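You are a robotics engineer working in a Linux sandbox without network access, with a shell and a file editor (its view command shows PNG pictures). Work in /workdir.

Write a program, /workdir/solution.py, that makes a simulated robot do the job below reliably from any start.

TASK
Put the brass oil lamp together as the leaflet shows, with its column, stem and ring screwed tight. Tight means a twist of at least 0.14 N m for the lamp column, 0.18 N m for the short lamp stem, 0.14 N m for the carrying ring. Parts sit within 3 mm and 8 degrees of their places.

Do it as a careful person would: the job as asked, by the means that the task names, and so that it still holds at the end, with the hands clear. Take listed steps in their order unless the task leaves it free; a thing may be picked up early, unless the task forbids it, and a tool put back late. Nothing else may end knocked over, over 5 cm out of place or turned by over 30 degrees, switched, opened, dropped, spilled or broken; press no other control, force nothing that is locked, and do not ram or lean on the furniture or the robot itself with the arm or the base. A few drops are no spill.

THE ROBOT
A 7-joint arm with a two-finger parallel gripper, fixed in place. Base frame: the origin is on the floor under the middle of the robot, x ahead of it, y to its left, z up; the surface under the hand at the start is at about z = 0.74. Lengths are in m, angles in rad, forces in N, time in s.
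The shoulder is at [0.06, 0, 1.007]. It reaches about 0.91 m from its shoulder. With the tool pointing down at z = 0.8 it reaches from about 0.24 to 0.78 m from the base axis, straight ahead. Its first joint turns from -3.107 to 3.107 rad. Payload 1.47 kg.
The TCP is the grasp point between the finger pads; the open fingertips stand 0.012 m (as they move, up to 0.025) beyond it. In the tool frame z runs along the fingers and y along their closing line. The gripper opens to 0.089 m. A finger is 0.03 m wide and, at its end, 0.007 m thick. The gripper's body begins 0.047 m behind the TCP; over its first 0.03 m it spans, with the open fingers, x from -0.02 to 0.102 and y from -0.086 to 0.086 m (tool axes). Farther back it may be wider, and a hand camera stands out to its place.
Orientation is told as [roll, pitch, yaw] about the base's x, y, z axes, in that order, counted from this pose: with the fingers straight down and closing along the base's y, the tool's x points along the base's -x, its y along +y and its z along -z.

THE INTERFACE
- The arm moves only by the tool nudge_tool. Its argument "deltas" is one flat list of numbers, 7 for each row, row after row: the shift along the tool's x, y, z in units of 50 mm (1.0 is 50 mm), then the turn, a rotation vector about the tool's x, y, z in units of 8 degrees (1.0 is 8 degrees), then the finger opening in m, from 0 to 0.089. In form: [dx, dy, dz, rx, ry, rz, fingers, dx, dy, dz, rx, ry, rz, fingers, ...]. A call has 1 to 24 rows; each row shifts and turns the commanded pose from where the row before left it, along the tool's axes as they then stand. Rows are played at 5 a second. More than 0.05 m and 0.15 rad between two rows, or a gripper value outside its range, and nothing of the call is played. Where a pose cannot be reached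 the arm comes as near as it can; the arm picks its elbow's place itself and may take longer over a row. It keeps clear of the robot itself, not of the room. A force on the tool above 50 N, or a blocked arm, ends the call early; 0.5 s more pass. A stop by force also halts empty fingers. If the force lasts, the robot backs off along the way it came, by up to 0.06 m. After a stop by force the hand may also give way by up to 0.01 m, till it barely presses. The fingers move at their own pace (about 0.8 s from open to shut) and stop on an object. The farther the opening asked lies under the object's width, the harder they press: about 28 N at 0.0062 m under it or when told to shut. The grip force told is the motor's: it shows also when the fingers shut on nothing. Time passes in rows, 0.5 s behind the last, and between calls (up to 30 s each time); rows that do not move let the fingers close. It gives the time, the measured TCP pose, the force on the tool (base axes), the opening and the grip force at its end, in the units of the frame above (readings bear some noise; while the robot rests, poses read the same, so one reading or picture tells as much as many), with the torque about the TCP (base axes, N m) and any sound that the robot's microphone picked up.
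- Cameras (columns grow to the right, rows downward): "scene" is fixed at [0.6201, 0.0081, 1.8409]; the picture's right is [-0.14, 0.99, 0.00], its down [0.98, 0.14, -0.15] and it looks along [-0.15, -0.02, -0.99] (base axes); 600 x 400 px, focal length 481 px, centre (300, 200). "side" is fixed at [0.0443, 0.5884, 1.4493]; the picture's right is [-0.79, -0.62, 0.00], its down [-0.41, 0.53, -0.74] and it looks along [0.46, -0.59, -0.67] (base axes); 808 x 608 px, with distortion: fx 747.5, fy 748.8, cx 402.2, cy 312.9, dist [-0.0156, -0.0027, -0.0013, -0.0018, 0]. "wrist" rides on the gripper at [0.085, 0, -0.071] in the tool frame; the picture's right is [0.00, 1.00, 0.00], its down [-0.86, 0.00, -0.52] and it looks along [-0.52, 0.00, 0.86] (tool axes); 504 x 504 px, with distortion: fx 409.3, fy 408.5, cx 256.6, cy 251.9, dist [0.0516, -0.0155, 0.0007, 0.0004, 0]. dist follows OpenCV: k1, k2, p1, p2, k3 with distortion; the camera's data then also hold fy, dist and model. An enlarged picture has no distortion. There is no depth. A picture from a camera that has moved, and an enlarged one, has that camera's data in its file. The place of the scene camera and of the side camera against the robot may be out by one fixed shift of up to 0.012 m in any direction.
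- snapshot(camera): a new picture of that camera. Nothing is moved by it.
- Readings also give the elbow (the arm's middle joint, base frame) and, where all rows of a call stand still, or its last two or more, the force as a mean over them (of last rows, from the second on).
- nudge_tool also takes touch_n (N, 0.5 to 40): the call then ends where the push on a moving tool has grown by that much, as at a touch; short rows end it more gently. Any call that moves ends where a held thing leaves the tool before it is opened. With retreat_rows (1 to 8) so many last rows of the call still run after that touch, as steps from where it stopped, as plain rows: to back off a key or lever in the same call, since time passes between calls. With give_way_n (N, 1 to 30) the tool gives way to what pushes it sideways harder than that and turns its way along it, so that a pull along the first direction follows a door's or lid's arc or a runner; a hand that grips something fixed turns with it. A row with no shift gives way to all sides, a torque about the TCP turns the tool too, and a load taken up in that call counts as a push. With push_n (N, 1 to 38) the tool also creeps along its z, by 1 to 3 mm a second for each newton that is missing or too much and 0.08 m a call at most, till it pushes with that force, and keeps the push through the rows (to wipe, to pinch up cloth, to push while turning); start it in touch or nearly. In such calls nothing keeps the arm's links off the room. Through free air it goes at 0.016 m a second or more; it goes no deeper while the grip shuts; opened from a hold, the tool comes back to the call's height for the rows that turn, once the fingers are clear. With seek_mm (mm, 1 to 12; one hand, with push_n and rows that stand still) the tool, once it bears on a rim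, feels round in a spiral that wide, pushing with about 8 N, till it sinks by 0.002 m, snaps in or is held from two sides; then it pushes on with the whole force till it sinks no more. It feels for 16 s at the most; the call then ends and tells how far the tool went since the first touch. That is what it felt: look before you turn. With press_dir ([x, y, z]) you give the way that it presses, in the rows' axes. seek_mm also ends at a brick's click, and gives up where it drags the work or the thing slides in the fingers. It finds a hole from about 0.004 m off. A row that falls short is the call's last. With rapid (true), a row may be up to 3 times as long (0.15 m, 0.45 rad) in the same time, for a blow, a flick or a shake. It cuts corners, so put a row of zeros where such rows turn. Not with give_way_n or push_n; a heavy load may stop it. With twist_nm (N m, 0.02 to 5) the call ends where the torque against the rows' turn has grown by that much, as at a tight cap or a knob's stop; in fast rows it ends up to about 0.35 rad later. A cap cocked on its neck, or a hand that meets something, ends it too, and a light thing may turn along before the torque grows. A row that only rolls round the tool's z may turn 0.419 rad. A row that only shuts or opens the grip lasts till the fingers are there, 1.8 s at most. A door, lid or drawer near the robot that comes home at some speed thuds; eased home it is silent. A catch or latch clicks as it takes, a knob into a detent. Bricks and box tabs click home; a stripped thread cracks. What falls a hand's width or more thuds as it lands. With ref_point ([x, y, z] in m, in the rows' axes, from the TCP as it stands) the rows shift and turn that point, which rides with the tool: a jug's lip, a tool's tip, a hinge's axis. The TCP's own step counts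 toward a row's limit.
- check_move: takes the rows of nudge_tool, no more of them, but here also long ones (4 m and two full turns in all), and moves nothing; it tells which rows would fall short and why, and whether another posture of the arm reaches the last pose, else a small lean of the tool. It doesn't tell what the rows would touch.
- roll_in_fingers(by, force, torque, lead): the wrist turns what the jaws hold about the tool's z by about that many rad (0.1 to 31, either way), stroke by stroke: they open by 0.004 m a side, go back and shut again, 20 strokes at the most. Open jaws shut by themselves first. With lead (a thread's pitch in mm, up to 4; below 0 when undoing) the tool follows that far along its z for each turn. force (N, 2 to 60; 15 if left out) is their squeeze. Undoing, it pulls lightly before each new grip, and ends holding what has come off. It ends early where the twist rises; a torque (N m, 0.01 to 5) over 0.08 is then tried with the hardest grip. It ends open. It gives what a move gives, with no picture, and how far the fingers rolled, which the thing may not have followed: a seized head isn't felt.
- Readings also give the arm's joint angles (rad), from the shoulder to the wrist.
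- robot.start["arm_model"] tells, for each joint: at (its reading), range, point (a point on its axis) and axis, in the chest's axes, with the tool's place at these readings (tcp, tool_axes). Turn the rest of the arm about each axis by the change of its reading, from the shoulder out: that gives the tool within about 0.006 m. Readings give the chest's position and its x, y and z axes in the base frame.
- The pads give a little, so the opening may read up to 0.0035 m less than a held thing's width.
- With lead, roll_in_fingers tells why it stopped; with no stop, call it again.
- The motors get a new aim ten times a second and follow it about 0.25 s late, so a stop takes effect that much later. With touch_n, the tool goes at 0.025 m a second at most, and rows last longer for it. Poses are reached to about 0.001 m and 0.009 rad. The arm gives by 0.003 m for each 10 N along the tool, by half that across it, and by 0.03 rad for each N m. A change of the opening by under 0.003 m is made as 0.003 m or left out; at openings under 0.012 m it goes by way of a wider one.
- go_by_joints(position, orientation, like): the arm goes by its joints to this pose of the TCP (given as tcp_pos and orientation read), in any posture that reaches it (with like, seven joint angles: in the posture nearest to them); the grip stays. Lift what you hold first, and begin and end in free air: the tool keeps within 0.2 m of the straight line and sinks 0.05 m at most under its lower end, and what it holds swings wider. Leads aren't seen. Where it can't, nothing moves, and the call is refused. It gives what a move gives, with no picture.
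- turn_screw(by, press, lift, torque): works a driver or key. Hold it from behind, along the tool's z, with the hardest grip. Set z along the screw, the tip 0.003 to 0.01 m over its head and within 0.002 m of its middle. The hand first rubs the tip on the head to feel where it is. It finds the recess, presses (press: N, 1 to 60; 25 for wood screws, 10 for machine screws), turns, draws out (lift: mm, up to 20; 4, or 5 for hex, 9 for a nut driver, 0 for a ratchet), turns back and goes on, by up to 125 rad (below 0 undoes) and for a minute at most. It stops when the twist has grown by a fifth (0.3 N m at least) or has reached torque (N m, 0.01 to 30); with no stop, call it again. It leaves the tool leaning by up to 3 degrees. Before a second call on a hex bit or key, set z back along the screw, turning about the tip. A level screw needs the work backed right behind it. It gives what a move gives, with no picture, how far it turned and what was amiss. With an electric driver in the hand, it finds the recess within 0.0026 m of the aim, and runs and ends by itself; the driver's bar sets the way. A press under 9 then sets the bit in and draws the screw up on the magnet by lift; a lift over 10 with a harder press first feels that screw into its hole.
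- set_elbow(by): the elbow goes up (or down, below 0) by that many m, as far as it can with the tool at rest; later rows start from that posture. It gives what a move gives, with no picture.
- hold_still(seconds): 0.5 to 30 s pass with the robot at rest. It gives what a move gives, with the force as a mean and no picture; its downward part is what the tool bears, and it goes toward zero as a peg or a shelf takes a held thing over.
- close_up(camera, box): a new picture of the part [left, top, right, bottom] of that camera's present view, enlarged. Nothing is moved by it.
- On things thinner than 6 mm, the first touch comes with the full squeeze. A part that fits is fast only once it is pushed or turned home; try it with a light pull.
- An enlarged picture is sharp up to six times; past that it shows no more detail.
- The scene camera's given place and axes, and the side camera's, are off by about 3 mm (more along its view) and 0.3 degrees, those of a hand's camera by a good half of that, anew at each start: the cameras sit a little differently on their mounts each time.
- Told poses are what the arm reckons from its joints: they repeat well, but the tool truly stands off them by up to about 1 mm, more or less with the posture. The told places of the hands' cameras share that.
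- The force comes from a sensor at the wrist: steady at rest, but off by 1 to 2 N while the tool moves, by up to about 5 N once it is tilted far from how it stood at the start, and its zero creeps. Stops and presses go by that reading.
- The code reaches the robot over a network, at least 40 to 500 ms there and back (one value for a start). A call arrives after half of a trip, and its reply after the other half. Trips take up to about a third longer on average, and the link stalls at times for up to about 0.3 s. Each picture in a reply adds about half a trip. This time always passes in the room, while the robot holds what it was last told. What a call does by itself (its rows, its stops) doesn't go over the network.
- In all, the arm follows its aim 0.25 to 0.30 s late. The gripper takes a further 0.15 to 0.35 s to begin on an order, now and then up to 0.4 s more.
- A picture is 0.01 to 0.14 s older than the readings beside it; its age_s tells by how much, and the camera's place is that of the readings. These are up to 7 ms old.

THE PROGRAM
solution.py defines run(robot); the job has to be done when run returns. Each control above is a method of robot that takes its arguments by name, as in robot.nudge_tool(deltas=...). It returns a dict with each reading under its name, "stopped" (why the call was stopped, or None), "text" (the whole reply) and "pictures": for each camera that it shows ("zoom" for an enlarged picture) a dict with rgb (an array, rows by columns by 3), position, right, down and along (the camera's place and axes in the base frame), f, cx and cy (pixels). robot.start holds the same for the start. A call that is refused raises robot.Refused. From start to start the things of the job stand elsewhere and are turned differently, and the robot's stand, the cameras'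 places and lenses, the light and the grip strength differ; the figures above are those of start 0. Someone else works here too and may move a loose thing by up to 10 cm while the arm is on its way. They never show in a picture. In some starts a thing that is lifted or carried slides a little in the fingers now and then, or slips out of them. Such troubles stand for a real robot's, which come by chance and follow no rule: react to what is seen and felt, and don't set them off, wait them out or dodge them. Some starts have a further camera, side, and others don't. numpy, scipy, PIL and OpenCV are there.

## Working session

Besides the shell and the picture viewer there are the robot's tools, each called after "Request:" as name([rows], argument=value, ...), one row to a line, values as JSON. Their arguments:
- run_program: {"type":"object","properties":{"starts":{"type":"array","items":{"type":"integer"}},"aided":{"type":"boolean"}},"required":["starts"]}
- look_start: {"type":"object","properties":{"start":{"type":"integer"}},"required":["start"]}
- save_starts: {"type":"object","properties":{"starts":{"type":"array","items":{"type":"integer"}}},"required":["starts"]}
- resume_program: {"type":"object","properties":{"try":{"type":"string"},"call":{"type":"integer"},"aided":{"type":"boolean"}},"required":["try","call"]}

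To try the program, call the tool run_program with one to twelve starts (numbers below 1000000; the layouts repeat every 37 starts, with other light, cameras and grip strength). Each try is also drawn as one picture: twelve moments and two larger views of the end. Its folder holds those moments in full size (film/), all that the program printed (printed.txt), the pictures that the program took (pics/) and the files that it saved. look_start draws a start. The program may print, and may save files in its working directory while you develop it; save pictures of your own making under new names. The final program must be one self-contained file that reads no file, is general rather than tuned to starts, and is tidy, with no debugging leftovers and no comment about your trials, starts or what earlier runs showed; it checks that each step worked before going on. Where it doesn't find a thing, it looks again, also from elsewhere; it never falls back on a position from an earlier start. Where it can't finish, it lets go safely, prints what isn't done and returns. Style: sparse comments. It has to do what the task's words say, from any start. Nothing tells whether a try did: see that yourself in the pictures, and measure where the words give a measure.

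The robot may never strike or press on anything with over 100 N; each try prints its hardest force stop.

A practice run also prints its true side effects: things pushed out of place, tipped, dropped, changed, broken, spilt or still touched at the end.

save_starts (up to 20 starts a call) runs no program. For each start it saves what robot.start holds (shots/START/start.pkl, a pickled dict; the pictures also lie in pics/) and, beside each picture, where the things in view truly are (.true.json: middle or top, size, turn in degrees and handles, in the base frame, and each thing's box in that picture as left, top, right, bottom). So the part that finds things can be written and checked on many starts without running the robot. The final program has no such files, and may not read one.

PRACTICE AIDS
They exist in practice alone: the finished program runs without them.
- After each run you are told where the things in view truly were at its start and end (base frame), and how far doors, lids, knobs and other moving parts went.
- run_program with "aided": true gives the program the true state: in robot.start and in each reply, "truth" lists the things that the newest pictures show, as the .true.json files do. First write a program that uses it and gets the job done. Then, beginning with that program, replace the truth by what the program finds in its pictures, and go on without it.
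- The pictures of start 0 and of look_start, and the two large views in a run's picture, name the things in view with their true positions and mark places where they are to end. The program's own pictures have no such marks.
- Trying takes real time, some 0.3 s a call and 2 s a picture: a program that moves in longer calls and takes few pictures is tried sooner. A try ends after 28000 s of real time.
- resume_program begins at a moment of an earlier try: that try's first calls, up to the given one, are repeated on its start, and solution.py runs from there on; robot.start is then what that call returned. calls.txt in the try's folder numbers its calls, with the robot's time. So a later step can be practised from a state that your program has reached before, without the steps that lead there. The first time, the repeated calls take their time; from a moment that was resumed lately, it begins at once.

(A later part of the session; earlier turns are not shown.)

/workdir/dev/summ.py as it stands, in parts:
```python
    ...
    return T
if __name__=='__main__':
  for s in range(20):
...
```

```bash
cd /workdir; head -c 4200 runs/004_start0/printed.txt; cat runs/004_start0/calls.txt; ls runs/004_start0/pics; df -h /workdir
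```

```text
/workdir/runs/004_start0 True
0.4912235736846924 time_s: 0.8
tcp_pos: [0.4958, 0.0302, 1.0134]
orientation: [0.0, -0.001, -0.002]
ft_force: [0.1, -0.3, -0.1]
wrist_torque: [0.05, 0.01, 0.0]
grip_width: 0.0887
grip_force: 0.1
joint angles: [1.59, -0.632, -1.22, 2.019, -0.599, 1.401, -2.581]
elbow: [0.112, -0.157, 1.2539]
joints allow a turn about the tool's z of: [5.934, -0.873]
chest position: [0.0001, -0.0001, 1.0069]
chest axes: [[1.0, 0.0, 0.0], [0.0, 1.0, 0.0], [0.0, 0.0, 1.0]] ['stopped', 'text', 'time_s', 'tcp_pos', 'orientation', 'ft_force', 'wrist_torque', 'grip_width', 'grip_force', 'joint angles', 'elbow', "joints allow a turn about the tool's z of", 'chest position', 'chest axes', 'pictures'] []
0.6550612449645996 time_s: 2.0
tcp_pos: [0.4955, 0.0307, 1.0126]
orientation: [0.0, 0.0, -0.002]
ft_force: [0.1, -0.1, -0.3]
mean force: [-0.05, -0.14, -0.17]
wrist_torque: [0.03, 0.01, -0.01]
grip_width: 0.0887
grip_force: 0.0
joint angles: [1.592, -0.632, -1.222, 2.019, -0.599, 1.401, -2.581]
elbow: [0.1129, -0.1569, 1.2541]
joints allow a turn about the tool's z of: [5.934, -0.873]
chest position: [0.0001, -0.0001, 1.0069]
chest axes: [[1.0, 0.0, 0.0], [0.0, 1.0, 0.0], [0.0, 0.0, 1.0]] []
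0.19605517387390137 {'stopped': None, 'text': 'would fall short: row 1 (row 1: joint 1 at its end (1 is at the shoulder); short by 0.263 m and 0.0 rad; no clear posture reaches the last pose from here)', 'would fall short': 'row 1 (row 1: joint 1 at its end (1 is at the shoulder); short by 0.263 m and 0.0 rad; no clear posture reaches the last pose from here)', 'pictures': {}}
0.4611377716064453 {'stopped': None, 'text': 'would fall short: row 1 (row 1: joint 7 at its end (1 is at the shoulder); short by 0.0 m and 3.176 rad; another posture of the arm reaches the last pose)', 'would fall short': 'row 1 (row 1: joint 7 at its end (1 is at the shoulder); short by 0.0 m and 3.176 rad; another posture of the arm reaches the last pose)', 'pictures': {}}
0.5343115329742432 {'stopped': None, 'text': 'every row is in reach', 'every row is in reach': '', 'pictures': {}}
1.2358603477478027 time_s: 4.3
tcp_pos: [0.4499, 0.0, 0.9995]
orientation: [0.0, -0.001, -0.002]
ft_force: [0.2, 0.1, -0.1]
wrist_torque: [0.0, 0.04, 0.0]
grip_width: 0.0887
grip_force: 0.1
joint angles: [0.428, -0.312, -0.382, 2.243, -0.124, 1.192, -3.032]
elbow: [0.028, -0.0361, 1.3011]
chest position: [0.0001, -0.0001, 1.0069]
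chest axes: [[1.0, 0.0, 0.0], [0.0, 1.0, 0.0], [0.0, 0.0, 1.0]] []
3.342055559158325 time_s: 8.5
tcp_pos: [0.4496, -0.0001, 1.0001]
orientation: [0.004, 0.003, -3.14]
ft_force: [0.0, -0.2, 0.1]
wrist_torque: [0.04, 0.01, -0.01]
grip_width: 0.0887
grip_force: 0.2
joint angles: [0.016, -0.291, -0.012, 2.244, -0.007, 1.185, 0.003]
elbow: [0.026, -0.001, 1.303]
chest position: [0.0001, -0.0001, 1.0069]
chest axes: [[1.0, 0.0, 0.0], [0.0, 1.0, 0.0], [0.0, 0.0, 1.0]] []
0.6520330905914307 taken ['wrist'] ['stopped', 'text', 'taken', 'pictures']
0.4116063117980957 1.01 times; it has an f, cx and cy of its own {'position': array([ 0.5334, -0.0006,  1.0723]), 'right': array([ 0.0031, -1.    ,  0.0027]), 'down': array([-0.8575, -0.0012,  0.5145]), 'along': array([-0.5145, -0.0039, -0.8575]), 'f': 415.4, 'cx': 256.0, 'cy': 252.1, 'age_s': 0.104} (504, 504, 3) ['stopped', 'text', '1.01 times; it has an f, cx and cy of its own', 'pictures']
0.41076087951660156 2.54 times; it has an f, cx and cy of its own {'position': array([ 0.5334, -0.0006,  1.0723]), 'right': array([ 0.0033, -1.    ,  0.0027]), 'down': array([-0.8575, -0.0014,  0.5145]), 'along': array([-0.5145, -0.004 , -0.8575]), 'f': 1037.7, 'cx': 393.9, 'cy': 509.1, 'age_s': 0.104} (504, 504, 3)
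0.7363009452819824 2.00 times; it has an f, cx and cy of its own {'position': array([0.6201, 0.0081, 1.8409]), 'right': array([-0.1367,  0.9906,  0.    ]), 'down': array([ 0.9798,  0.1352, -0.1473]), 'along': array([-0.1459, -0.0201, -0.9891]), 'f': 961.7, 'cx': 500.0, 'cy': 200.0, 'age_s': 0.107} (400, 600, 3)
0.5797238349914551 time_s: 9.9
tcp_pos: [0.4496, -0.0001, 1.0002]
orientation: [0.002, 0.003, -3.138]
ft_force: [0.0, -0.2, -0.2]
mean force: [-0.01, -0.09, 0.0]
wrist_torque: [0.04, 0.0, -0.01]
grip_width: 01 0.8 s nudge_tool
2 2.0 s nudge_tool
3 2.1 s check_move
4 2.1 s check_move
5 2.2 s check_move
6 4.3 s go_by_joints
7 8.5 s go_by_joints
8 8.5 s snapshot
9 8.6 s close_up
10 8.7 s close_up
11 8.8 s close_up
12 9.9 s hold_still
13 10.8 s nudge_tool
000_scene.json
000_scene.png
000_side.json
000_side.png
000_wrist.json
000_wrist.png
009_wrist.json
009_wrist.png
010_zoom.json
010_zoom.png
011_zoom.json
011_zoom.png
012_zoom.json
012_zoom.png
Filesystem      Size  Used Avail Use% Mounted on
/dev/vda        252G  1.5G   80G   2% /
```

```bash
cd /workdir; cat > dev/ex.py <<'E'
import numpy as np, pickle, time, os, sys, cv2
from scipy.spatial.transform import Rotation as Ro
np.set_printoptions(precision=4,suppress=True,linewidth=160)
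R0=np.diag([-1,1,-1.]); Z=np.array([0,0,1.])
def unit(v): v=np.asarray(v,float); return v/np.linalg.norm(v)
def pose(R,p):
    T=np.eye(4);T[:3,:3]=R;T[:3,3]=p;return T
def rv(v): return Ro.from_rotvec(v).as_matrix()
def tcp(r): return pose(Ro.from_euler('xyz',r['orientation']).as_matrix()@R0,r['tcp_pos'])
def frame(z,xh,p):
    z=unit(z);x=unit(xh-np.dot(xh,z)*z);return pose(np.c_[x,np.cross(z,x),z],p)
class Kin:
    def __init__(s,start):
        m=start['arm_model'];s.at=np.array(m['at']);s.lim=np.array(m['range'])
        c=np.array(start['chest position']);s.pt=np.array(m['point'])+c;s.ax=np.array([unit(a) for a in m['axis']])
        s.T0=pose(Ro.from_matrix(np.array(m['tool_axes']).T).as_matrix(),np.array(m['tcp'])+c)
    def fk(s,q):
        T=np.eye(4);A=[];P=[]
        for i in range(7):
            A.append(T[:3,:3]@s.ax[i]);P.append(T[:3,:3]@s.pt[i]+T[:3,3])
            R=rv(s.ax[i]*(q[i]-s.at[i]));T=T@pose(R,s.pt[i]-R@s.pt[i])
        return T@s.T0,np.array(A),np.array(P)
    def ik(s,T,q):
        q=np.array(q,float)
        for it in range(80):
            F,A,P=s.fk(q);e=np.r_[T[:3,3]-F[:3,3],0.3*Ro.from_matrix(T[:3,:3]@F[:3,:3].T).as_rotvec()]
            if np.linalg.norm(e)<2e-4: return q
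            J=np.r_[np.cross(A,F[:3,3]-P).T,0.3*A.T]
            d=J.T@np.linalg.solve(J@J.T+1e-3*np.eye(6),e);d*=min(1,0.4/np.abs(d).max())
            q=np.clip(q+d,s.lim[:,0]+0.1,s.lim[:,1]-0.1)
        return None
CAM=frame([-0.5172,0,0.8559],np.array([0,1.,0]),[0.085,0,-0.0715])
class Bot:
    def __init__(s,robot):
        s.r=robot;s.last=robot.start;s.g=s.last['grip_width'] if s.last['grip_force']<5 else 0
        if s.g>0.088: s.g=0.089
        s.k=Kin(robot.start) if 'arm_model' in robot.start else None
        s.shots=[]
    @property
    def T(s): return tcp(s.last)
    @property
    def q(s): return np.array(s.last['joint angles'])
    def show(s,tag=''):
        r=s.last;print(tag,'t',r['time_s'],r['tcp_pos'],r['orientation'],'F',r['ft_force'],r.get('mean force'),'M',r['wrist_torque'],'w',r['grip_width'],r['grip_force'],r['stopped'],{k:v for k,v in r.items() if k not in('stopped','text','time_s','tcp_pos','orientation','ft_force','wrist_torque','grip_width','grip_force','joint angles','elbow',"joints allow a turn about the tool's z of",'chest position','chest axes','pictures','mean force','truth','arm_model')})
    def rows(s,A,B,step=0.02,ang=0.12):
        w=Ro.from_matrix(A[:3,:3].T@B[:3,:3]).as_rotvec();d=B[:3,3]-A[:3,3]
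        n=int(max(1,np.ceil(np.linalg.norm(d)/step),np.ceil(np.linalg.norm(w)/ang)))
        return [[*((A[:3,:3]@rv(w*i/n)).T@d/n/0.05),*(w/n/np.radians(8)),s.g] for i in range(n)]
    def play(s,rows,**kw):
        for i in range(0,len(rows),24):
            s.last=s.r.nudge_tool(deltas=[float(x) for r in rows[i:i+24] for x in r],**kw)
            if s.last['stopped']: break
        return s.last
    def move(s,T,step=0.02,ang=0.12,still=2,**kw):
        return s.play(s.rows(s.T,T,step,ang)+[[0]*6+[s.g]]*still,**kw)
    def shift(s,d,**kw):
        T=s.T;T[:3,3]+=d;return s.move(T,**kw)
    def grip(s,g,n=3):
        s.g=g;return s.play([[0]*6+[g]]*n)
    def still(s,t=0.5):
        s.last=s.r.hold_still(seconds=t);return s.last
    def goj(s,T):
        az=np.arctan2(T[1,3],T[0,3]-0.06);best=None
        for q5 in (0,1.5,-1.5):
          for q7 in (-2.2,0,2.2):
            q=s.k.ik(T,[az,0.2,0,1.8,q5,1.2,q7])
            if q is not None:
                c=abs(q[2])+0.5*abs(q[4])+0.3*abs(q[6])+0.2*np.abs(q-s.q).sum()
                if best is None or c<best[0]: best=(c,q)
        if best is None: raise RuntimeError('no ik')
        s.last=s.r.go_by_joints(position=[float(x) for x in T[:3,3]],orientation=[float(x) for x in Ro.from_matrix(T[:3,:3]@R0).as_euler('xyz')],like=[float(x) for x in best[1]])
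        return s.last
    def zoom(s,p,rad,cam='wrist',name=None):
        if cam=='wrist':
            C=s.T@CAM;f,cx,cy=409.,256.6,251.9;W,H=504,504
        else:
            c=s.fixed[cam];C=pose(np.c_[c['right'],c['down'],c['along']],c['position']);f,cx,cy=c['f'],c['cx'],c['cy'];H,W=c['rgb'].shape[:2]
        v=C[:3,:3].T@(np.array(p)-C[:3,3]);u=np.array([cx,cy])+f*v[:2]/v[2];h=f*rad/v[2]
        box=[int(max(0,u[0]-h)),int(max(0,u[1]-h)),int(min(W,u[0]+h)),int(min(H,u[1]+h))]
        z=s.r.close_up(camera=cam,box=box)['pictures']['zoom'];z['T']=s.T;z['name']=name;z['cam']=cam
        s.shots.append(z);return z
    def save(s): pickle.dump(s.shots,open('shots.pkl','wb'))
def view(p,dist,az,el):
    """tool pose whose camera looks at p from azimuth az, elevation el; camera on the low side if el<0 flips"""
    d=np.array([np.cos(az)*np.cos(el),np.sin(az)*np.cos(el),np.sin(el)])
    return d
def campose(c,along,right): return frame(along,np.array(right,float),c)@np.linalg.inv(CAM)
E
cat > solution.py <<'E'
import sys; sys.path.insert(0,'/workdir/dev')
from ex import *
def run(robot):
    b=Bot(robot)
    tr=robot.start['truth']
    def get(n): return [t for t in tr if t['name']==n]
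    def look(p,dist,along,right,rad,name):
        along=unit(along);T=campose(np.array(p)-dist*along,along,right)
        U=T.copy();U[2,3]=max(T[2,3],0.93)
        if b.T[2,3]<0.92: b.shift([0,0,0.93-b.T[2,3]],step=0.04,still=0)
        try: b.goj(U)
        except Exception as e: print(name,e);return
        b.move(T,step=0.03,still=3);b.show(name);b.zoom(p,rad,name=name)
    for n,rad,dist in(('lamp column',0.072,0.24),('short lamp stem',0.038,0.22),('carrying ring',0.042,0.22),('lamp foot',0.085,0.25),('four-beaked oil font',0.095,0.25),('font lid',0.048,0.22),('wick block',0.1,0.24),('peg board',0.12,0.26),('shade block',0.085,0.3)):
        p=np.array(get(n)[0]['centre']);u=unit([p[0],p[1],0]);t=np.cross(Z,u)
        look(p,dist,-Z,-t if False else t,rad,n+' top')
    for n,rad,dist in(('lamp foot',0.085,0.25),('four-beaked oil font',0.095,0.25),('font lid',0.048,0.22),('wick holder',0.024,0.2),('lamp shade',0.06,0.24)):
        p=np.array(get(n)[0]['centre']);u=unit([p[0],p[1],0]);t=np.cross(Z,u)
        el=np.radians(45)
        look(p,dist,u*np.cos(el)-Z*np.sin(el),t,rad,n+' 45')
    b.save()
E
```

```text
(no output)
```

Request:
run_program(starts=[0], aided=true)

```text
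start 0: the program ran to its end; ended at 36 s after 26 calls; force stops 0; side effects: none; picture: runs/005_start0/film.png
truly, at the start (base frame, m): lamp foot middle [0.471, -0.073, 0.762], turned -82.0 degrees; four-beaked oil font middle [0.404, 0.13, 0.758], turned 153.0 degrees; wick holder middle [0.425, 0.27, 0.758], turned -57.0 degrees; wick holder middle [0.636, -0.009, 0.758], turned 161.0 degrees; wick holder middle [0.62, 0.044, 0.758], turned 42.0 degrees; wick holder middle [0.595, -0.015, 0.758], turned -99.0 degrees; font lid middle [0.452, 0.348, 0.75], turned -162.0 degrees; lamp shade middle [0.455, -0.234, 0.793], turned -62.0 degrees; lamp shade middle [0.497, -0.313, 0.793], turned -62.0 degrees; lamp column middle [0.629, -0.176, 0.755], turned 49.0 degrees; short lamp stem middle [0.588, -0.454, 0.754], turned -133.0 degrees; carrying ring middle [0.342, -0.364, 0.748], turned 68.0 degrees; wick block middle [0.59, 0.23, 0.749], turned -90.0 degrees; leaflet middle [0.849, 0.042, 0.873], turned -91.0 degrees; shade block middle [0.476, -0.273, 0.751], turned -62.0 degrees; peg board middle [0.621, -0.302, 0.751], turned -82.0 degrees
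truly, at the end (base frame, m): lamp foot middle [0.471, -0.073, 0.762], turned -82.0 degrees; four-beaked oil font middle [0.404, 0.13, 0.758], turned 153.0 degrees; wick holder middle [0.425, 0.27, 0.758], turned -57.0 degrees; wick holder middle [0.636, -0.009, 0.758], turned 161.0 degrees; wick holder middle [0.62, 0.044, 0.758], turned 42.0 degrees; wick holder middle [0.595, -0.015, 0.758], turned -99.0 degrees; font lid middle [0.452, 0.348, 0.75], turned -162.0 degrees; lamp shade middle [0.455, -0.234, 0.793], turned -62.0 degrees; lamp shade middle [0.497, -0.313, 0.793], turned -62.0 degrees; lamp column middle [0.629, -0.176, 0.755], turned 49.0 degrees; short lamp stem middle [0.588, -0.454, 0.754], turned -133.0 degrees; carrying ring middle [0.342, -0.364, 0.748], turned 68.0 degrees; shade block middle [0.476, -0.273, 0.751], turned -62.0 degrees; peg board middle [0.621, -0.302, 0.751], turned -82.0 degrees
lamp column top no ik
short lamp stem top no ik
carrying ring top t 9.2 [0.3663, -0.39, 0.8629] [-0.002, 0.543, -0.817] F [0.1, -0.3, 0.1] [-0.01, -0.28, -0.16] M [0.03, 0.02, -0.02] w 0.0887 0.1 None {}
lamp foot top no ik
four-beaked oil font top no ik
font lid top no ik
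wick block top no ik
peg board top no ik
shade block top t 13.8 [0.5072, -0.2913, 0.946] [-0.002, 0.541, -0.52] F [0.0, -0.1, -0.1] [-0.2, -0.18, -0.05] M [0.02, 0.02, -0.01] w 0.0887 0.0 None {}
lamp foot 45 t 18.4 [0.3948, -0.0607, 0.8897] [-0.004, -0.246, -0.159] F [0.0, 0.0, 0.1] [0.14, -0.13, -0.1] M [0.01, -0.01, -0.01] w 0.0887 0.1 None {}
four-beaked oil font 45 t 22.5 [0.3304, 0.1063, 0.8862] [0.0, -0.241, 0.309] F [0.2, -0.3, 0.1] [0.06, -0.12, -0.11] M [0.05, 0.02, 0.0] w 0.0887 0.0 None {}
font lid 45 t 27.1 [0.4073, 0.3131, 0.8567] [-0.003, -0.244, 0.651] F [-0.1, -0.3, 0.1] [0.1, -0.04, -0.16] M [0.05, -0.01, 0.0] w 0.0887 0.0 None {}
wick holder 45 t 31.5 [0.39, 0.2486, 0.8516] [0.0, -0.239, 0.56] F [0.0, -0.4, 0.1] [0.15, -0.05, -0.16] M [0.06, 0.0, 0.0] w 0.0887 0.0 None {}
lamp shade 45 t 35.6 [0.3928, -0.2008, 0.9136] [0.0, -0.241, -0.473] F [-0.1, -0.2, -0.1] [0.04, -0.1, -0.15] M [0.04, -0.03, 0.0] w 0.0887 0.2 None {}
```

```bash
cd /workdir; cat > dev/sheet.py <<'E'
import sys,pickle,cv2,numpy as np,glob
def sheet(ims,out,cols=3,size=504):
    L=[]
    for im in ims:
        h,w=im.shape[:2];k=size/max(h,w);im=cv2.resize(im,(int(w*k),int(h*k)),interpolation=cv2.INTER_AREA if k<1 else cv2.INTER_CUBIC)
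        c=np.zeros((size,size,3),np.uint8);c[:im.shape[0],:im.shape[1]]=im;L.append(c)
    while len(L)%cols: L.append(np.zeros_like(L[0]))
    cv2.imwrite(out,np.vstack([np.hstack(L[i:i+cols]) for i in range(0,len(L),cols)]))
if __name__=='__main__':
    fs=sys.argv[4:];ims=[]
    for f in fs:
        im=cv2.imread(f);cv2.putText(im,f.split('/')[-1][:-4],(4,16),0,0.5,(255,255,255),1);ims.append(im)
    sheet(ims,sys.argv[1],int(sys.argv[2]),int(sys.argv[3]))
E
python3 dev/sheet.py view/a.png 4 504 runs/005_start0/pics/*zoom.png
```

```text
(no output)
```

View /workdir/view/a.png

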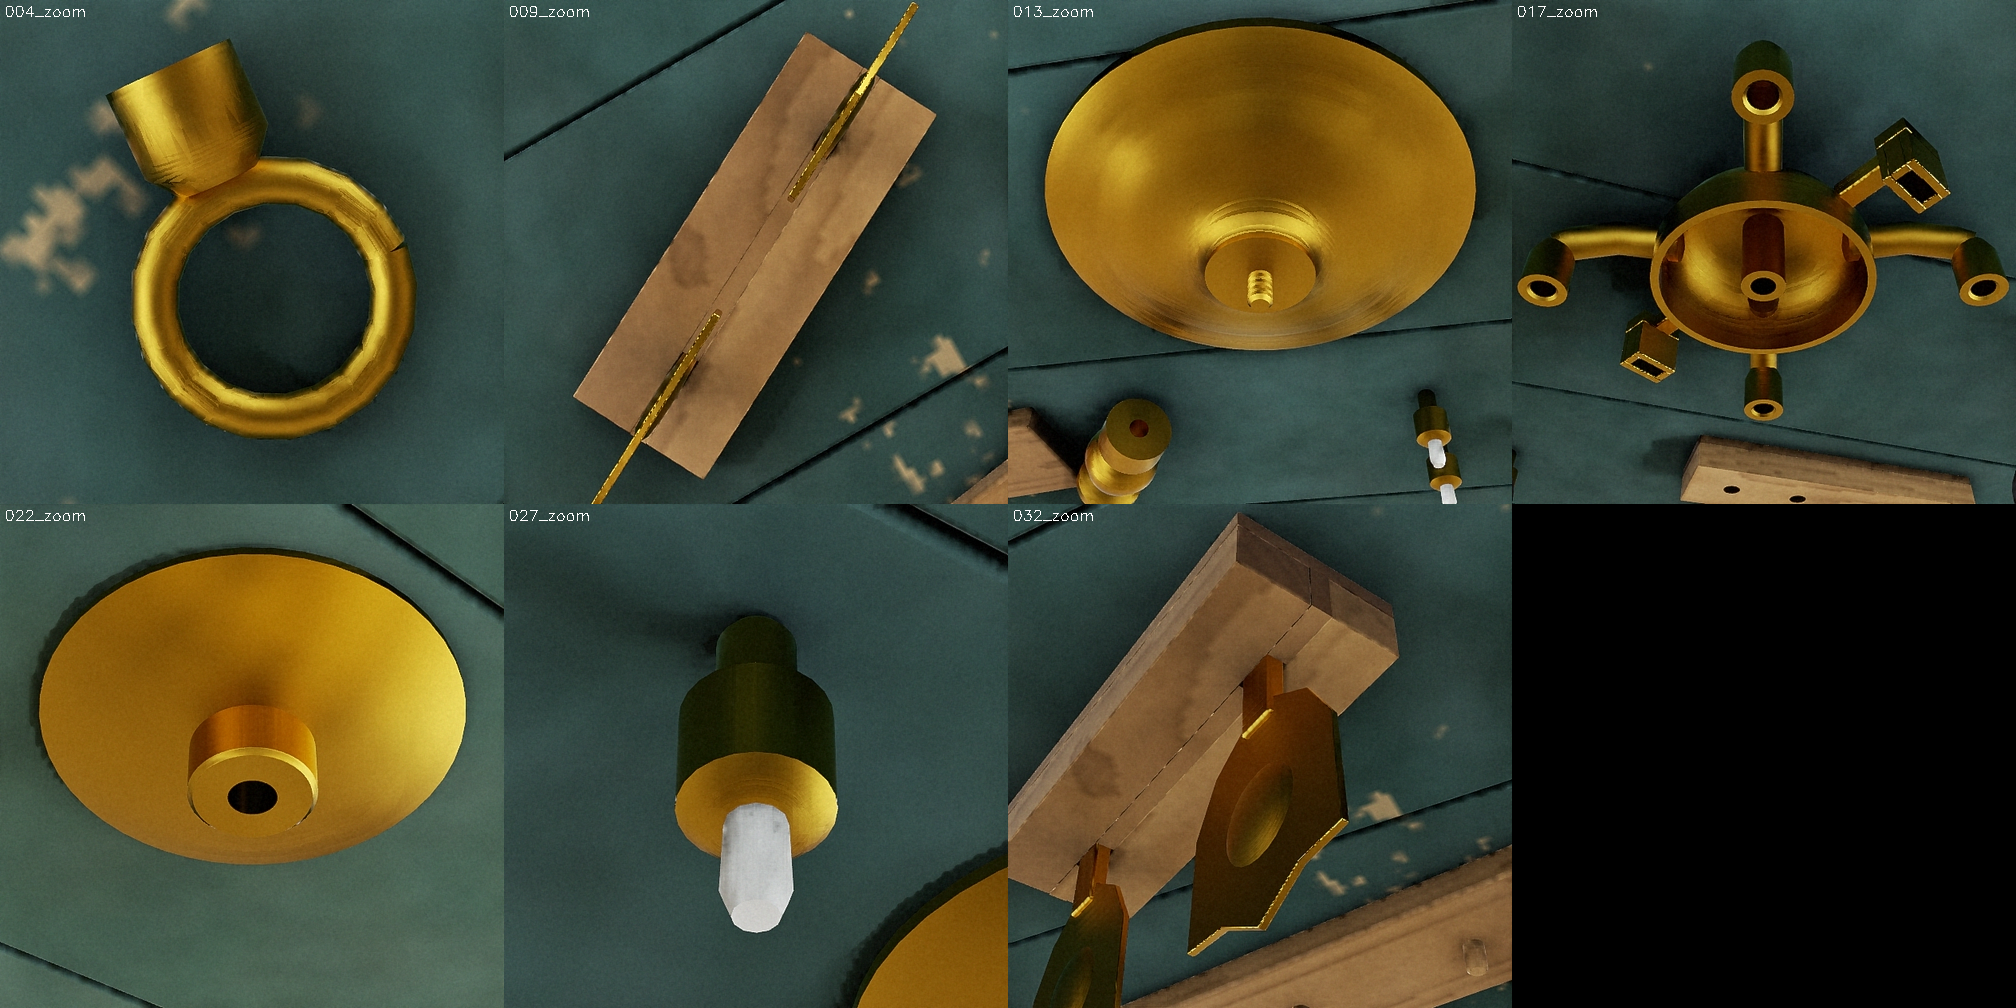

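```bash
cd /workdir; cat >> dev/ex.py <<'E'
class Kin2:
    def __init__(s,start):
        m=start['arm_model'];s.at=np.array(m['at']);s.lim=np.array(m['range'])
        c=np.array(start['chest position']);s.pt=np.array(m['point'])+c;s.ax=np.array([unit(a) for a in m['axis']])
        s.T0=pose(Ro.from_matrix(np.array(m['tool_axes']).T).as_matrix(),np.array(m['tcp'])+c)
        s.K=np.array([np.cross(np.eye(3),a) for a in s.ax]);s.K2=s.K@s.K
    def fk(s,Q):
        N=len(Q);R=np.broadcast_to(np.eye(3),(N,3,3));t=np.zeros((N,3));A=np.empty((N,7,3));P=np.empty((N,7,3))
        d=Q-s.at;sn,cs=np.sin(d),1-np.cos(d)
        for i in range(7):
            A[:,i]=R@s.ax[i];P[:,i]=R@s.pt[i]+t
            R=R@(np.eye(3)+sn[:,i,None,None]*s.K[i]+cs[:,i,None,None]*s.K2[i]);t=P[:,i]-R@s.pt[i]
        return R@s.T0[:3,:3],R@s.T0[:3,3]+t,A,P
    def ik(s,T,Q,n=50):
        Q=np.array(Q,float)
        for it in range(n):
            R,p,A,P=s.fk(Q);e=np.c_[T[:,:3,3]-p,0.3*Ro.from_matrix(T[:,:3,:3]@R.transpose(0,2,1)).as_rotvec()]
            J=np.concatenate([np.cross(A,p[:,None]-P),0.3*A],2)
            lo,hi=s.lim[:,0]+0.15,s.lim[:,1]-0.15
            W=np.where((Q<=lo)|(Q>=hi),0.05,1.)
            J=J*W[:,:,None]
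            d=(J@np.linalg.solve(J.transpose(0,2,1)@J+5e-4*np.eye(6),e[:,:,None]))[:,:,0]*W
            d*=np.minimum(1,0.4/(np.abs(d).max(1)+1e-9))[:,None]
            Q=np.clip(Q+d,lo,hi)
        return Q,np.linalg.norm(e,axis=1)
def goj(s,T):
    az=np.arctan2(T[1,3],T[0,3]-0.06)
    S=np.array([[az-0.6*q3,0.2,q3,1.8,q5,1.2,q7] for q3 in(-0.9,0,0.9) for q5 in(-1.5,0,1.5) for q7 in(-2.4,0,2.4)])
    Q,e=s.k2.ik(np.repeat(T[None],len(S),0),S)
    c=abs(Q[:,2])+0.5*abs(Q[:,4])+0.3*abs(Q[:,6])+0.2*np.abs(Q-s.q).sum(1)+100*(e>1e-3)
    for i in np.argsort(c)[:3]:
        if c[i]>100: break
        try:
            s.last=s.r.go_by_joints(position=[float(x) for x in T[:3,3]],orientation=[float(x) for x in Ro.from_matrix(T[:3,:3]@R0).as_euler('xyz')],like=[float(x) for x in Q[i]])
            return s.last
        except s.r.Refused as ex: print('refused',ex)
    raise RuntimeError('no ik')
Bot.goj=goj
_init=Bot.__init__
def init(s,robot):
    _init(s,robot)
    st=pickle.load(open('/workdir/shots/0/start.pkl','rb'))
    s.k2=Kin2(robot.start if 'arm_model' in robot.start else st);s.fixed=robot.start['pictures'] or st['pictures']
Bot.__init__=init
E
cat > solution.py <<'E'
import sys; sys.path.insert(0,'/workdir/dev')
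from ex import *
def run(robot):
    b=Bot(robot)
    tr=robot.start['truth']
    def get(n): return [t for t in tr if t['name']==n]
    def look(p,dist,along,right,rad,name):
        along=unit(along);T=campose(np.array(p)-dist*along,along,right)
        U=T.copy();U[2,3]=max(T[2,3],0.93)
        if b.T[2,3]<0.92: b.shift([0,0,0.93-b.T[2,3]],step=0.04,still=0)
        try: b.goj(U)
        except Exception as e: print(name,e);return
        b.move(T,step=0.03,still=3);b.show(name);print(b.q);b.zoom(p,rad,name=name)
    c=np.array(robot.start['pictures']['side']['position'])
    p=np.array([0.45,0.05,0.95]);d=unit(c-p)
    z=unit(-Z+d*d[2]);print(z)
    for k,xh in enumerate((np.cross(d,z),d,-d)):
        T=frame(z,xh,p+0.08*z)
        try: b.goj(T)
        except Exception as e: print(e);continue
        b.still();b.show();print(b.q)
        b.zoom(p-0.03*z,0.2,'side','grip%d'%k)
        if k==2:
            for g in(0.089,0.05,0.03,0.015,0.0):
                b.grip(g,4);b.show();z_=b.zoom(p+0.05*z,0.09,'side','g%.3f'%g)
                z_=robot.close_up(camera='wrist',box=[0,0,504,504])
            b.grip(0.089)
    for n,rad,dist in(('lamp column',0.072,0.24),('short lamp stem',0.038,0.22),('lamp foot',0.085,0.25),('four-beaked oil font',0.095,0.25),('font lid',0.048,0.22),('wick block',0.1,0.24),('peg board',0.12,0.26)):
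        p=np.array(get(n)[0]['centre']);u=unit([p[0],p[1],0]);t=np.cross(Z,u)
        look(p,dist,-Z,-t if np.hypot(*p[:2])<0.6 else t,rad,n+' top')
    b.save()
E
```

```text
(no output)
```

Request:
run_program(starts=[0], aided=true)

```text
start 0: the program ran to its end; ended at 46 s after 38 calls; force stops 0; side effects: none; picture: runs/006_start0/film.png
truly, at the start (base frame, m): lamp foot middle [0.471, -0.073, 0.762], turned -82.0 degrees; four-beaked oil font middle [0.404, 0.13, 0.758], turned 153.0 degrees; wick holder middle [0.425, 0.27, 0.758], turned -57.0 degrees; wick holder middle [0.636, -0.009, 0.758], turned 161.0 degrees; wick holder middle [0.62, 0.044, 0.758], turned 42.0 degrees; wick holder middle [0.595, -0.015, 0.758], turned -99.0 degrees; font lid middle [0.452, 0.348, 0.75], turned -162.0 degrees; lamp shade middle [0.455, -0.234, 0.793], turned -62.0 degrees; lamp shade middle [0.497, -0.313, 0.793], turned -62.0 degrees; lamp column middle [0.629, -0.176, 0.755], turned 49.0 degrees; short lamp stem middle [0.588, -0.454, 0.754], turned -133.0 degrees; carrying ring middle [0.342, -0.364, 0.748], turned 68.0 degrees; wick block middle [0.59, 0.23, 0.749], turned -90.0 degrees; leaflet middle [0.849, 0.042, 0.873], turned -91.0 degrees; shade block middle [0.476, -0.273, 0.751], turned -62.0 degrees; peg board middle [0.621, -0.302, 0.751], turned -82.0 degrees
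truly, at the end (base frame, m): lamp foot middle [0.471, -0.073, 0.762], turned -82.0 degrees; four-beaked oil font middle [0.404, 0.13, 0.758], turned 153.0 degrees; wick holder middle [0.425, 0.27, 0.758], turned -57.0 degrees; wick holder middle [0.636, -0.009, 0.758], turned 161.0 degrees; wick holder middle [0.62, 0.044, 0.758], turned 42.0 degrees; wick holder middle [0.595, -0.015, 0.758], turned -99.0 degrees; font lid middle [0.452, 0.348, 0.75], turned -162.0 degrees; lamp shade middle [0.455, -0.234, 0.793], turned -62.0 degrees; lamp shade middle [0.497, -0.313, 0.793], turned -62.0 degrees; lamp column middle [0.629, -0.176, 0.755], turned 49.0 degrees; short lamp stem middle [0.588, -0.454, 0.754], turned -133.0 degrees; carrying ring middle [0.342, -0.364, 0.748], turned 68.0 degrees; wick block middle [0.59, 0.23, 0.749], turned -90.0 degrees
[-0.3582  0.4753 -0.8036]
 t 7.2 [0.421, 0.088, 0.886] [0.641, -0.003, 0.646] F [-0.2, -0.2, 0.2] [-0.05, -0.16, 0.12] M [0.0, -0.01, -0.03] w 0.0887 0.0 None {}
[ 0.005  0.091 -0.051  2.218  0.503  1.309  2.196]
 t 14.4 [0.4212, 0.088, 0.886] [0.0, 0.639, -0.921] F [-0.3, -0.4, 0.0] [-0.09, -0.31, 0.11] M [0.04, -0.01, -0.05] w 0.0887 0.0 None {}
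[-0.141  0.093  0.099  2.218  0.487  1.304 -2.505]
 t 19.9 [0.4216, 0.0877, 0.8858] [-0.002, -0.635, 2.216] F [-0.1, 0.0, -0.1] [-0.09, -0.2, 0.0] M [0.0, 0.01, -0.02] w 0.0887 0.1 None {}
[-0.04   0.091 -0.005  2.218  0.496  1.306  0.632]
 t 21.4 [0.4216, 0.0877, 0.8858] [-0.002, -0.635, 2.216] F [-0.1, -0.2, 0.0] [-0.11, -0.2, 0.01] M [0.02, 0.01, -0.03] w 0.0887 0.0 None {}
 t 23.6 [0.4216, 0.0877, 0.8858] [-0.002, -0.635, 2.216] F [-0.1, -0.1, 0.0] [-0.09, -0.21, -0.01] M [0.01, 0.01, -0.03] w 0.05 0.0 None {}
 t 25.8 [0.4216, 0.0877, 0.8858] [-0.002, -0.635, 2.216] F [0.0, -0.1, -0.1] [-0.06, -0.22, -0.01] M [0.01, 0.03, -0.01] w 0.0299 0.1 None {}
 t 28.0 [0.4216, 0.0877, 0.8858] [-0.002, -0.635, 2.216] F [0.0, -0.4, -0.1] [-0.05, -0.21, -0.04] M [0.05, 0.03, -0.02] w 0.015 0.0 None {}
 t 30.0 [0.4216, 0.0877, 0.8858] [-0.002, -0.635, 2.216] F [0.1, -0.4, 0.0] [-0.05, -0.22, -0.03] M [0.03, 0.04, -0.02] w 0.0 23.2 None {}
lamp column top no ik
short lamp stem top no ik
lamp foot top t 37.0 [0.4358, -0.0674, 0.9075] [0.0, 0.541, 2.988] F [-0.2, 0.0, 0.2] [0.04, -0.18, 0.05] M [0.01, -0.02, -0.01] w 0.0884 0.0 None {}
[-0.141 -0.49  -0.049  2.927 -0.021  0.164 -0.019]
four-beaked oil font top t 40.8 [0.3702, 0.1184, 0.9031] [-0.002, 0.539, -2.831] F [-0.1, 0.0, 0.2] [0.06, -0.1, 0.03] M [-0.01, -0.01, -0.04] w 0.0884 0.0 None {}
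[ 0.094 -0.775  0.482  3.046  0.695  0.337 -0.375]
font lid top t 45.2 [0.4241, 0.3264, 0.8651] [-0.005, 0.545, -2.489] F [-0.1, -0.4, 0.2] [-0.12, -0.24, 0.02] M [0.04, -0.01, -0.01] w 0.0884 0.1 None {}
[ 0.581  0.037  0.063  2.573 -0.552 -0.016  0.543]
wick block top no ik
peg board top no ik
```

```bash
cd /workdir; cat > dev/grid.py <<'E'
import sys;sys.path.insert(0,'/workdir/dev')
from ex import *
from sheet import sheet
def proj(z,P):
    P=np.asarray(P,float)-z['position'];d=P@z['along']
    return np.stack([z['cx']+z['f']*(P@z['right'])/d-0.5,z['cy']+z['f']*(P@z['down'])/d-0.5],-1)
def rect(z,o,u,v,ru,rv_,res,grid=0.01,lab=2,gain=1):
    us=np.arange(ru[0],ru[1],res);vs=np.arange(rv_[0],rv_[1],res)
    P=np.asarray(o)+us[None,:,None]*u+vs[:,None,None]*v
    m=proj(z,P).astype(np.float32)
    im=cv2.remap(z['rgb'][:,:,::-1].copy(),m[...,0],m[...,1],cv2.INTER_CUBIC)
    im=(255*(im/255.)**(1/gain)).astype(np.uint8);ov=im.copy()
    for k in range(int(np.ceil(ru[0]/grid)),int(ru[1]/grid)+1):
        x=int(round((k*grid-ru[0])/res));cv2.line(ov,(x,0),(x,im.shape[0]),(0,0,255) if k==0 else (255,255,0),1)
        if k%lab==0: cv2.putText(im,'%g'%round(k*grid*1000,1),(x+1,12),0,0.4,(255,0,255),1);cv2.putText(ov,'%g'%round(k*grid*1000,1),(x+1,12),0,0.4,(255,0,255),1)
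    for k in range(int(np.ceil(rv_[0]/grid)),int(rv_[1]/grid)+1):
        y=int(round((k*grid-rv_[0])/res));cv2.line(ov,(0,y),(im.shape[1],y),(0,0,255) if k==0 else (255,255,0),1)
        if k%lab==0: cv2.putText(im,'%g'%round(k*grid*1000,1),(1,y-1),0,0.4,(255,0,255),1);cv2.putText(ov,'%g'%round(k*grid*1000,1),(1,y-1),0,0.4,(255,0,255),1)
    return cv2.addWeighted(im,0.7,ov,0.3,0)
E
python3 - <<'E'
import sys;sys.path.insert(0,'/workdir/dev')
from grid import *
S=pickle.load(open('/workdir/runs/006_start0/shots.pkl','rb'))
ims=[]
for z in S[:3]:
    T=z['T'];u=T[:3,0] if z['name']=='grip0' else T[:3,1]
    ims.append(rect(z,T[:3,3],u,T[:3,2],(-0.15,0.15),(-0.3,0.04),0.0005,gain=1.3))
cv2.imwrite('/workdir/view/a.png',np.hstack(ims))
ims=[]
for z in S[3:8]:
    T=z['T'];ims.append(rect(z,T[:3,3]-0.012*T[:3,0],T[:3,1],T[:3,2],(-0.1,0.1),(-0.1,0.04),0.0003,gain=2))
ims.append(ims[-1]*0)
cv2.imwrite('/workdir/view/b.png',np.vstack([np.hstack(ims[:3]),np.hstack(ims[3:])]))
E
```

```text
(no output)
```

View /workdir/view/a.png

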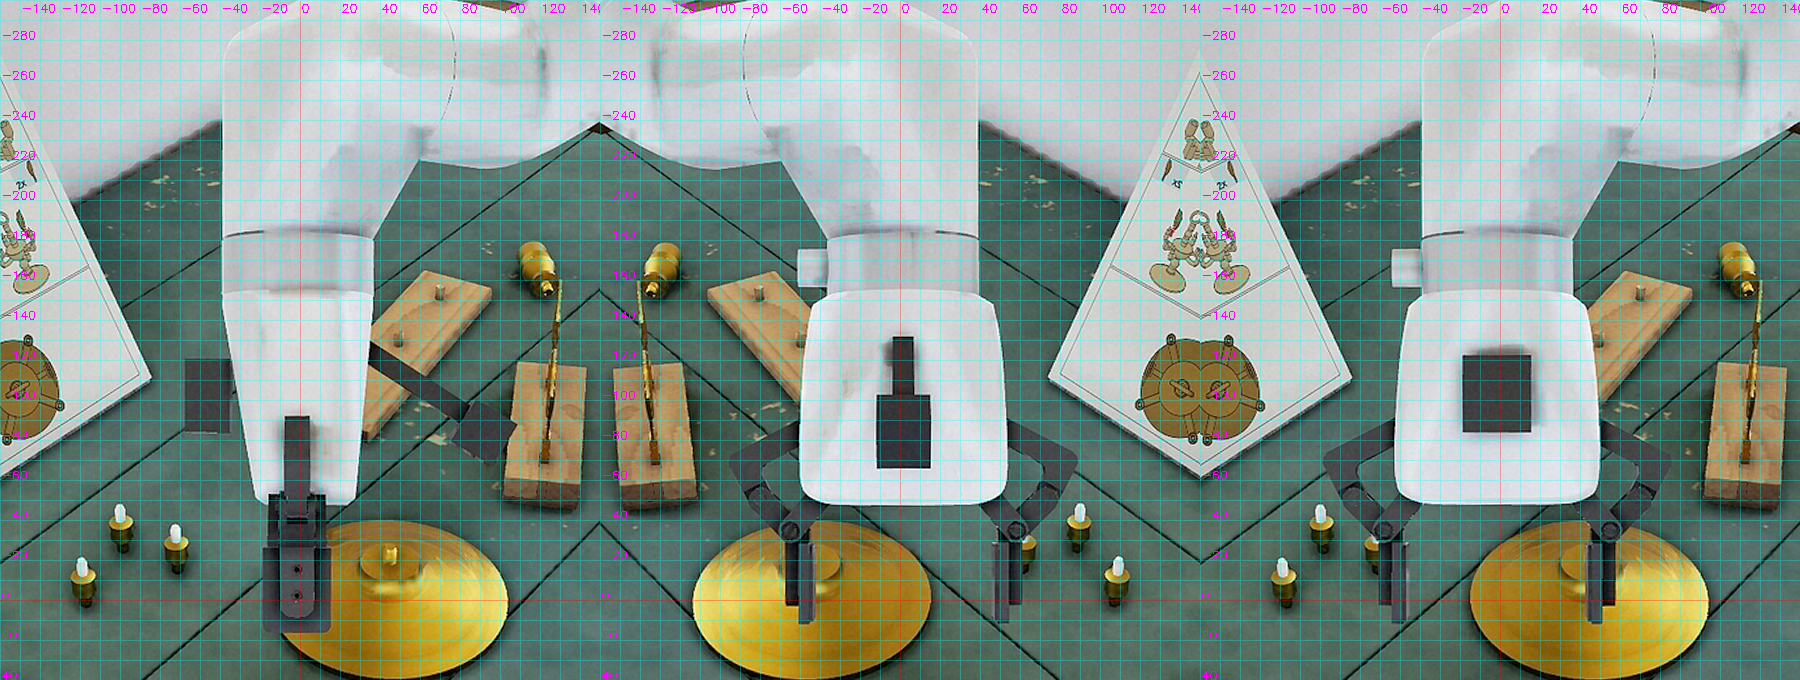

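View /workdir/view/b.png

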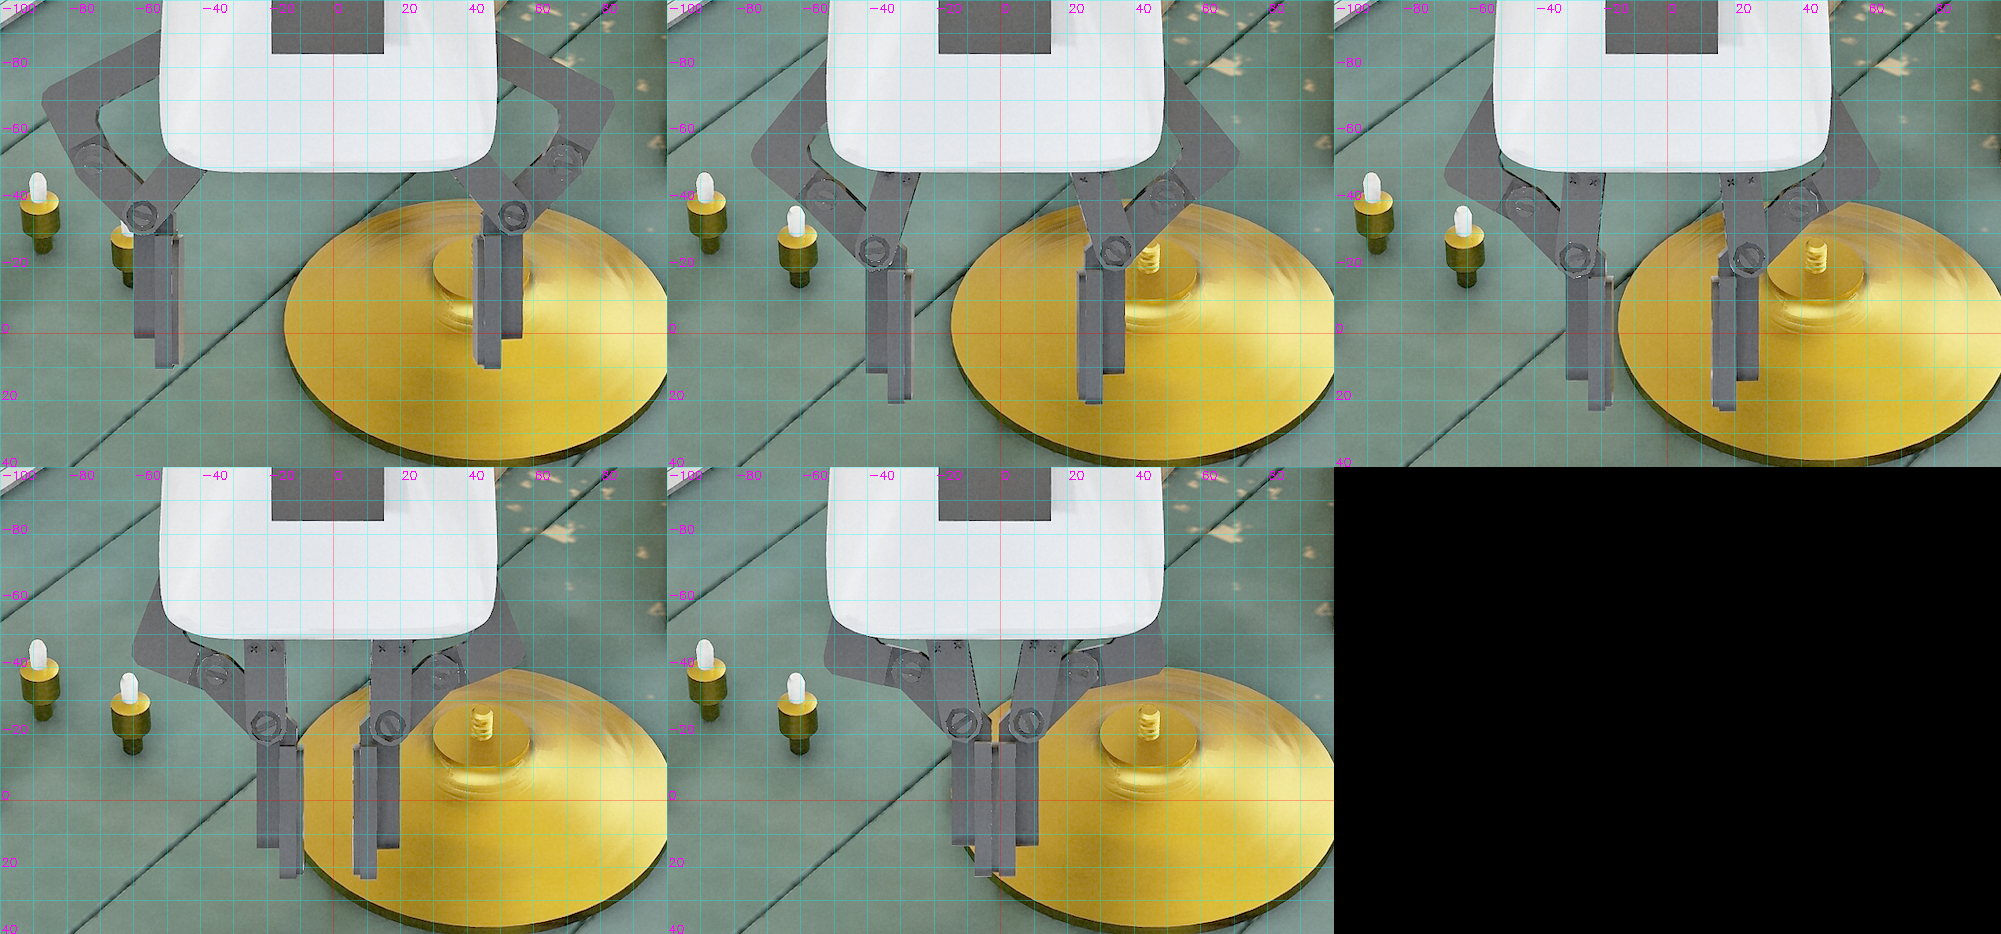

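```bash
cd /workdir; cat > solution.py <<'E'
import sys; sys.path.insert(0,'/workdir/dev')
from ex import *
def run(robot):
    b=Bot(robot)
    tr=robot.start['truth']
    def get(n): return [t for t in tr if t['name']==n]
    def look(p,dist,along,right,rad,name):
        along=unit(along);T=campose(np.array(p)-dist*along,along,right)
        U=T.copy();U[2,3]=max(T[2,3],0.93)
        if b.T[2,3]<0.92: b.shift([0,0,0.93-b.T[2,3]],step=0.04,still=0)
        try: b.goj(U)
        except Exception as e: print(name,e);return
        b.move(T,step=0.03,still=3);b.show(name);b.zoom(p,rad,name=name)
    for n,rad,dist in(('lamp column',0.07,0.26),('short lamp stem',0.036,0.24),('wick block',0.1,0.24),('peg board',0.12,0.26)):
        p=np.array(get(n)[0]['centre']);u=unit([p[0],p[1],0]);t=np.cross(Z,u)
        look(p,dist,-Z,-t,rad,n+' top')
    for n,rad,dist,az,el in(('lamp foot',0.08,0.35,20,22),('four-beaked oil font',0.09,0.3,-117,22),('four-beaked oil font',0.09,0.3,-27,22),('font lid',0.046,0.3,60,22),('wick holder',0.024,0.3,120,22),('lamp shade',0.056,0.3,-152,12),('lamp shade',0.056,0.3,-62,30),('peg board',0.12,0.3,-140,40)):
        p=np.array(get(n)[0]['centre']);az,el=np.radians([az,el]);u=np.array([np.cos(az),np.sin(az),0]);t=np.cross(Z,u)
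        look(p,dist,u*np.cos(el)-Z*np.sin(el),t,rad,n+' side')
    b.save()
E
```

```text
(no output)
```

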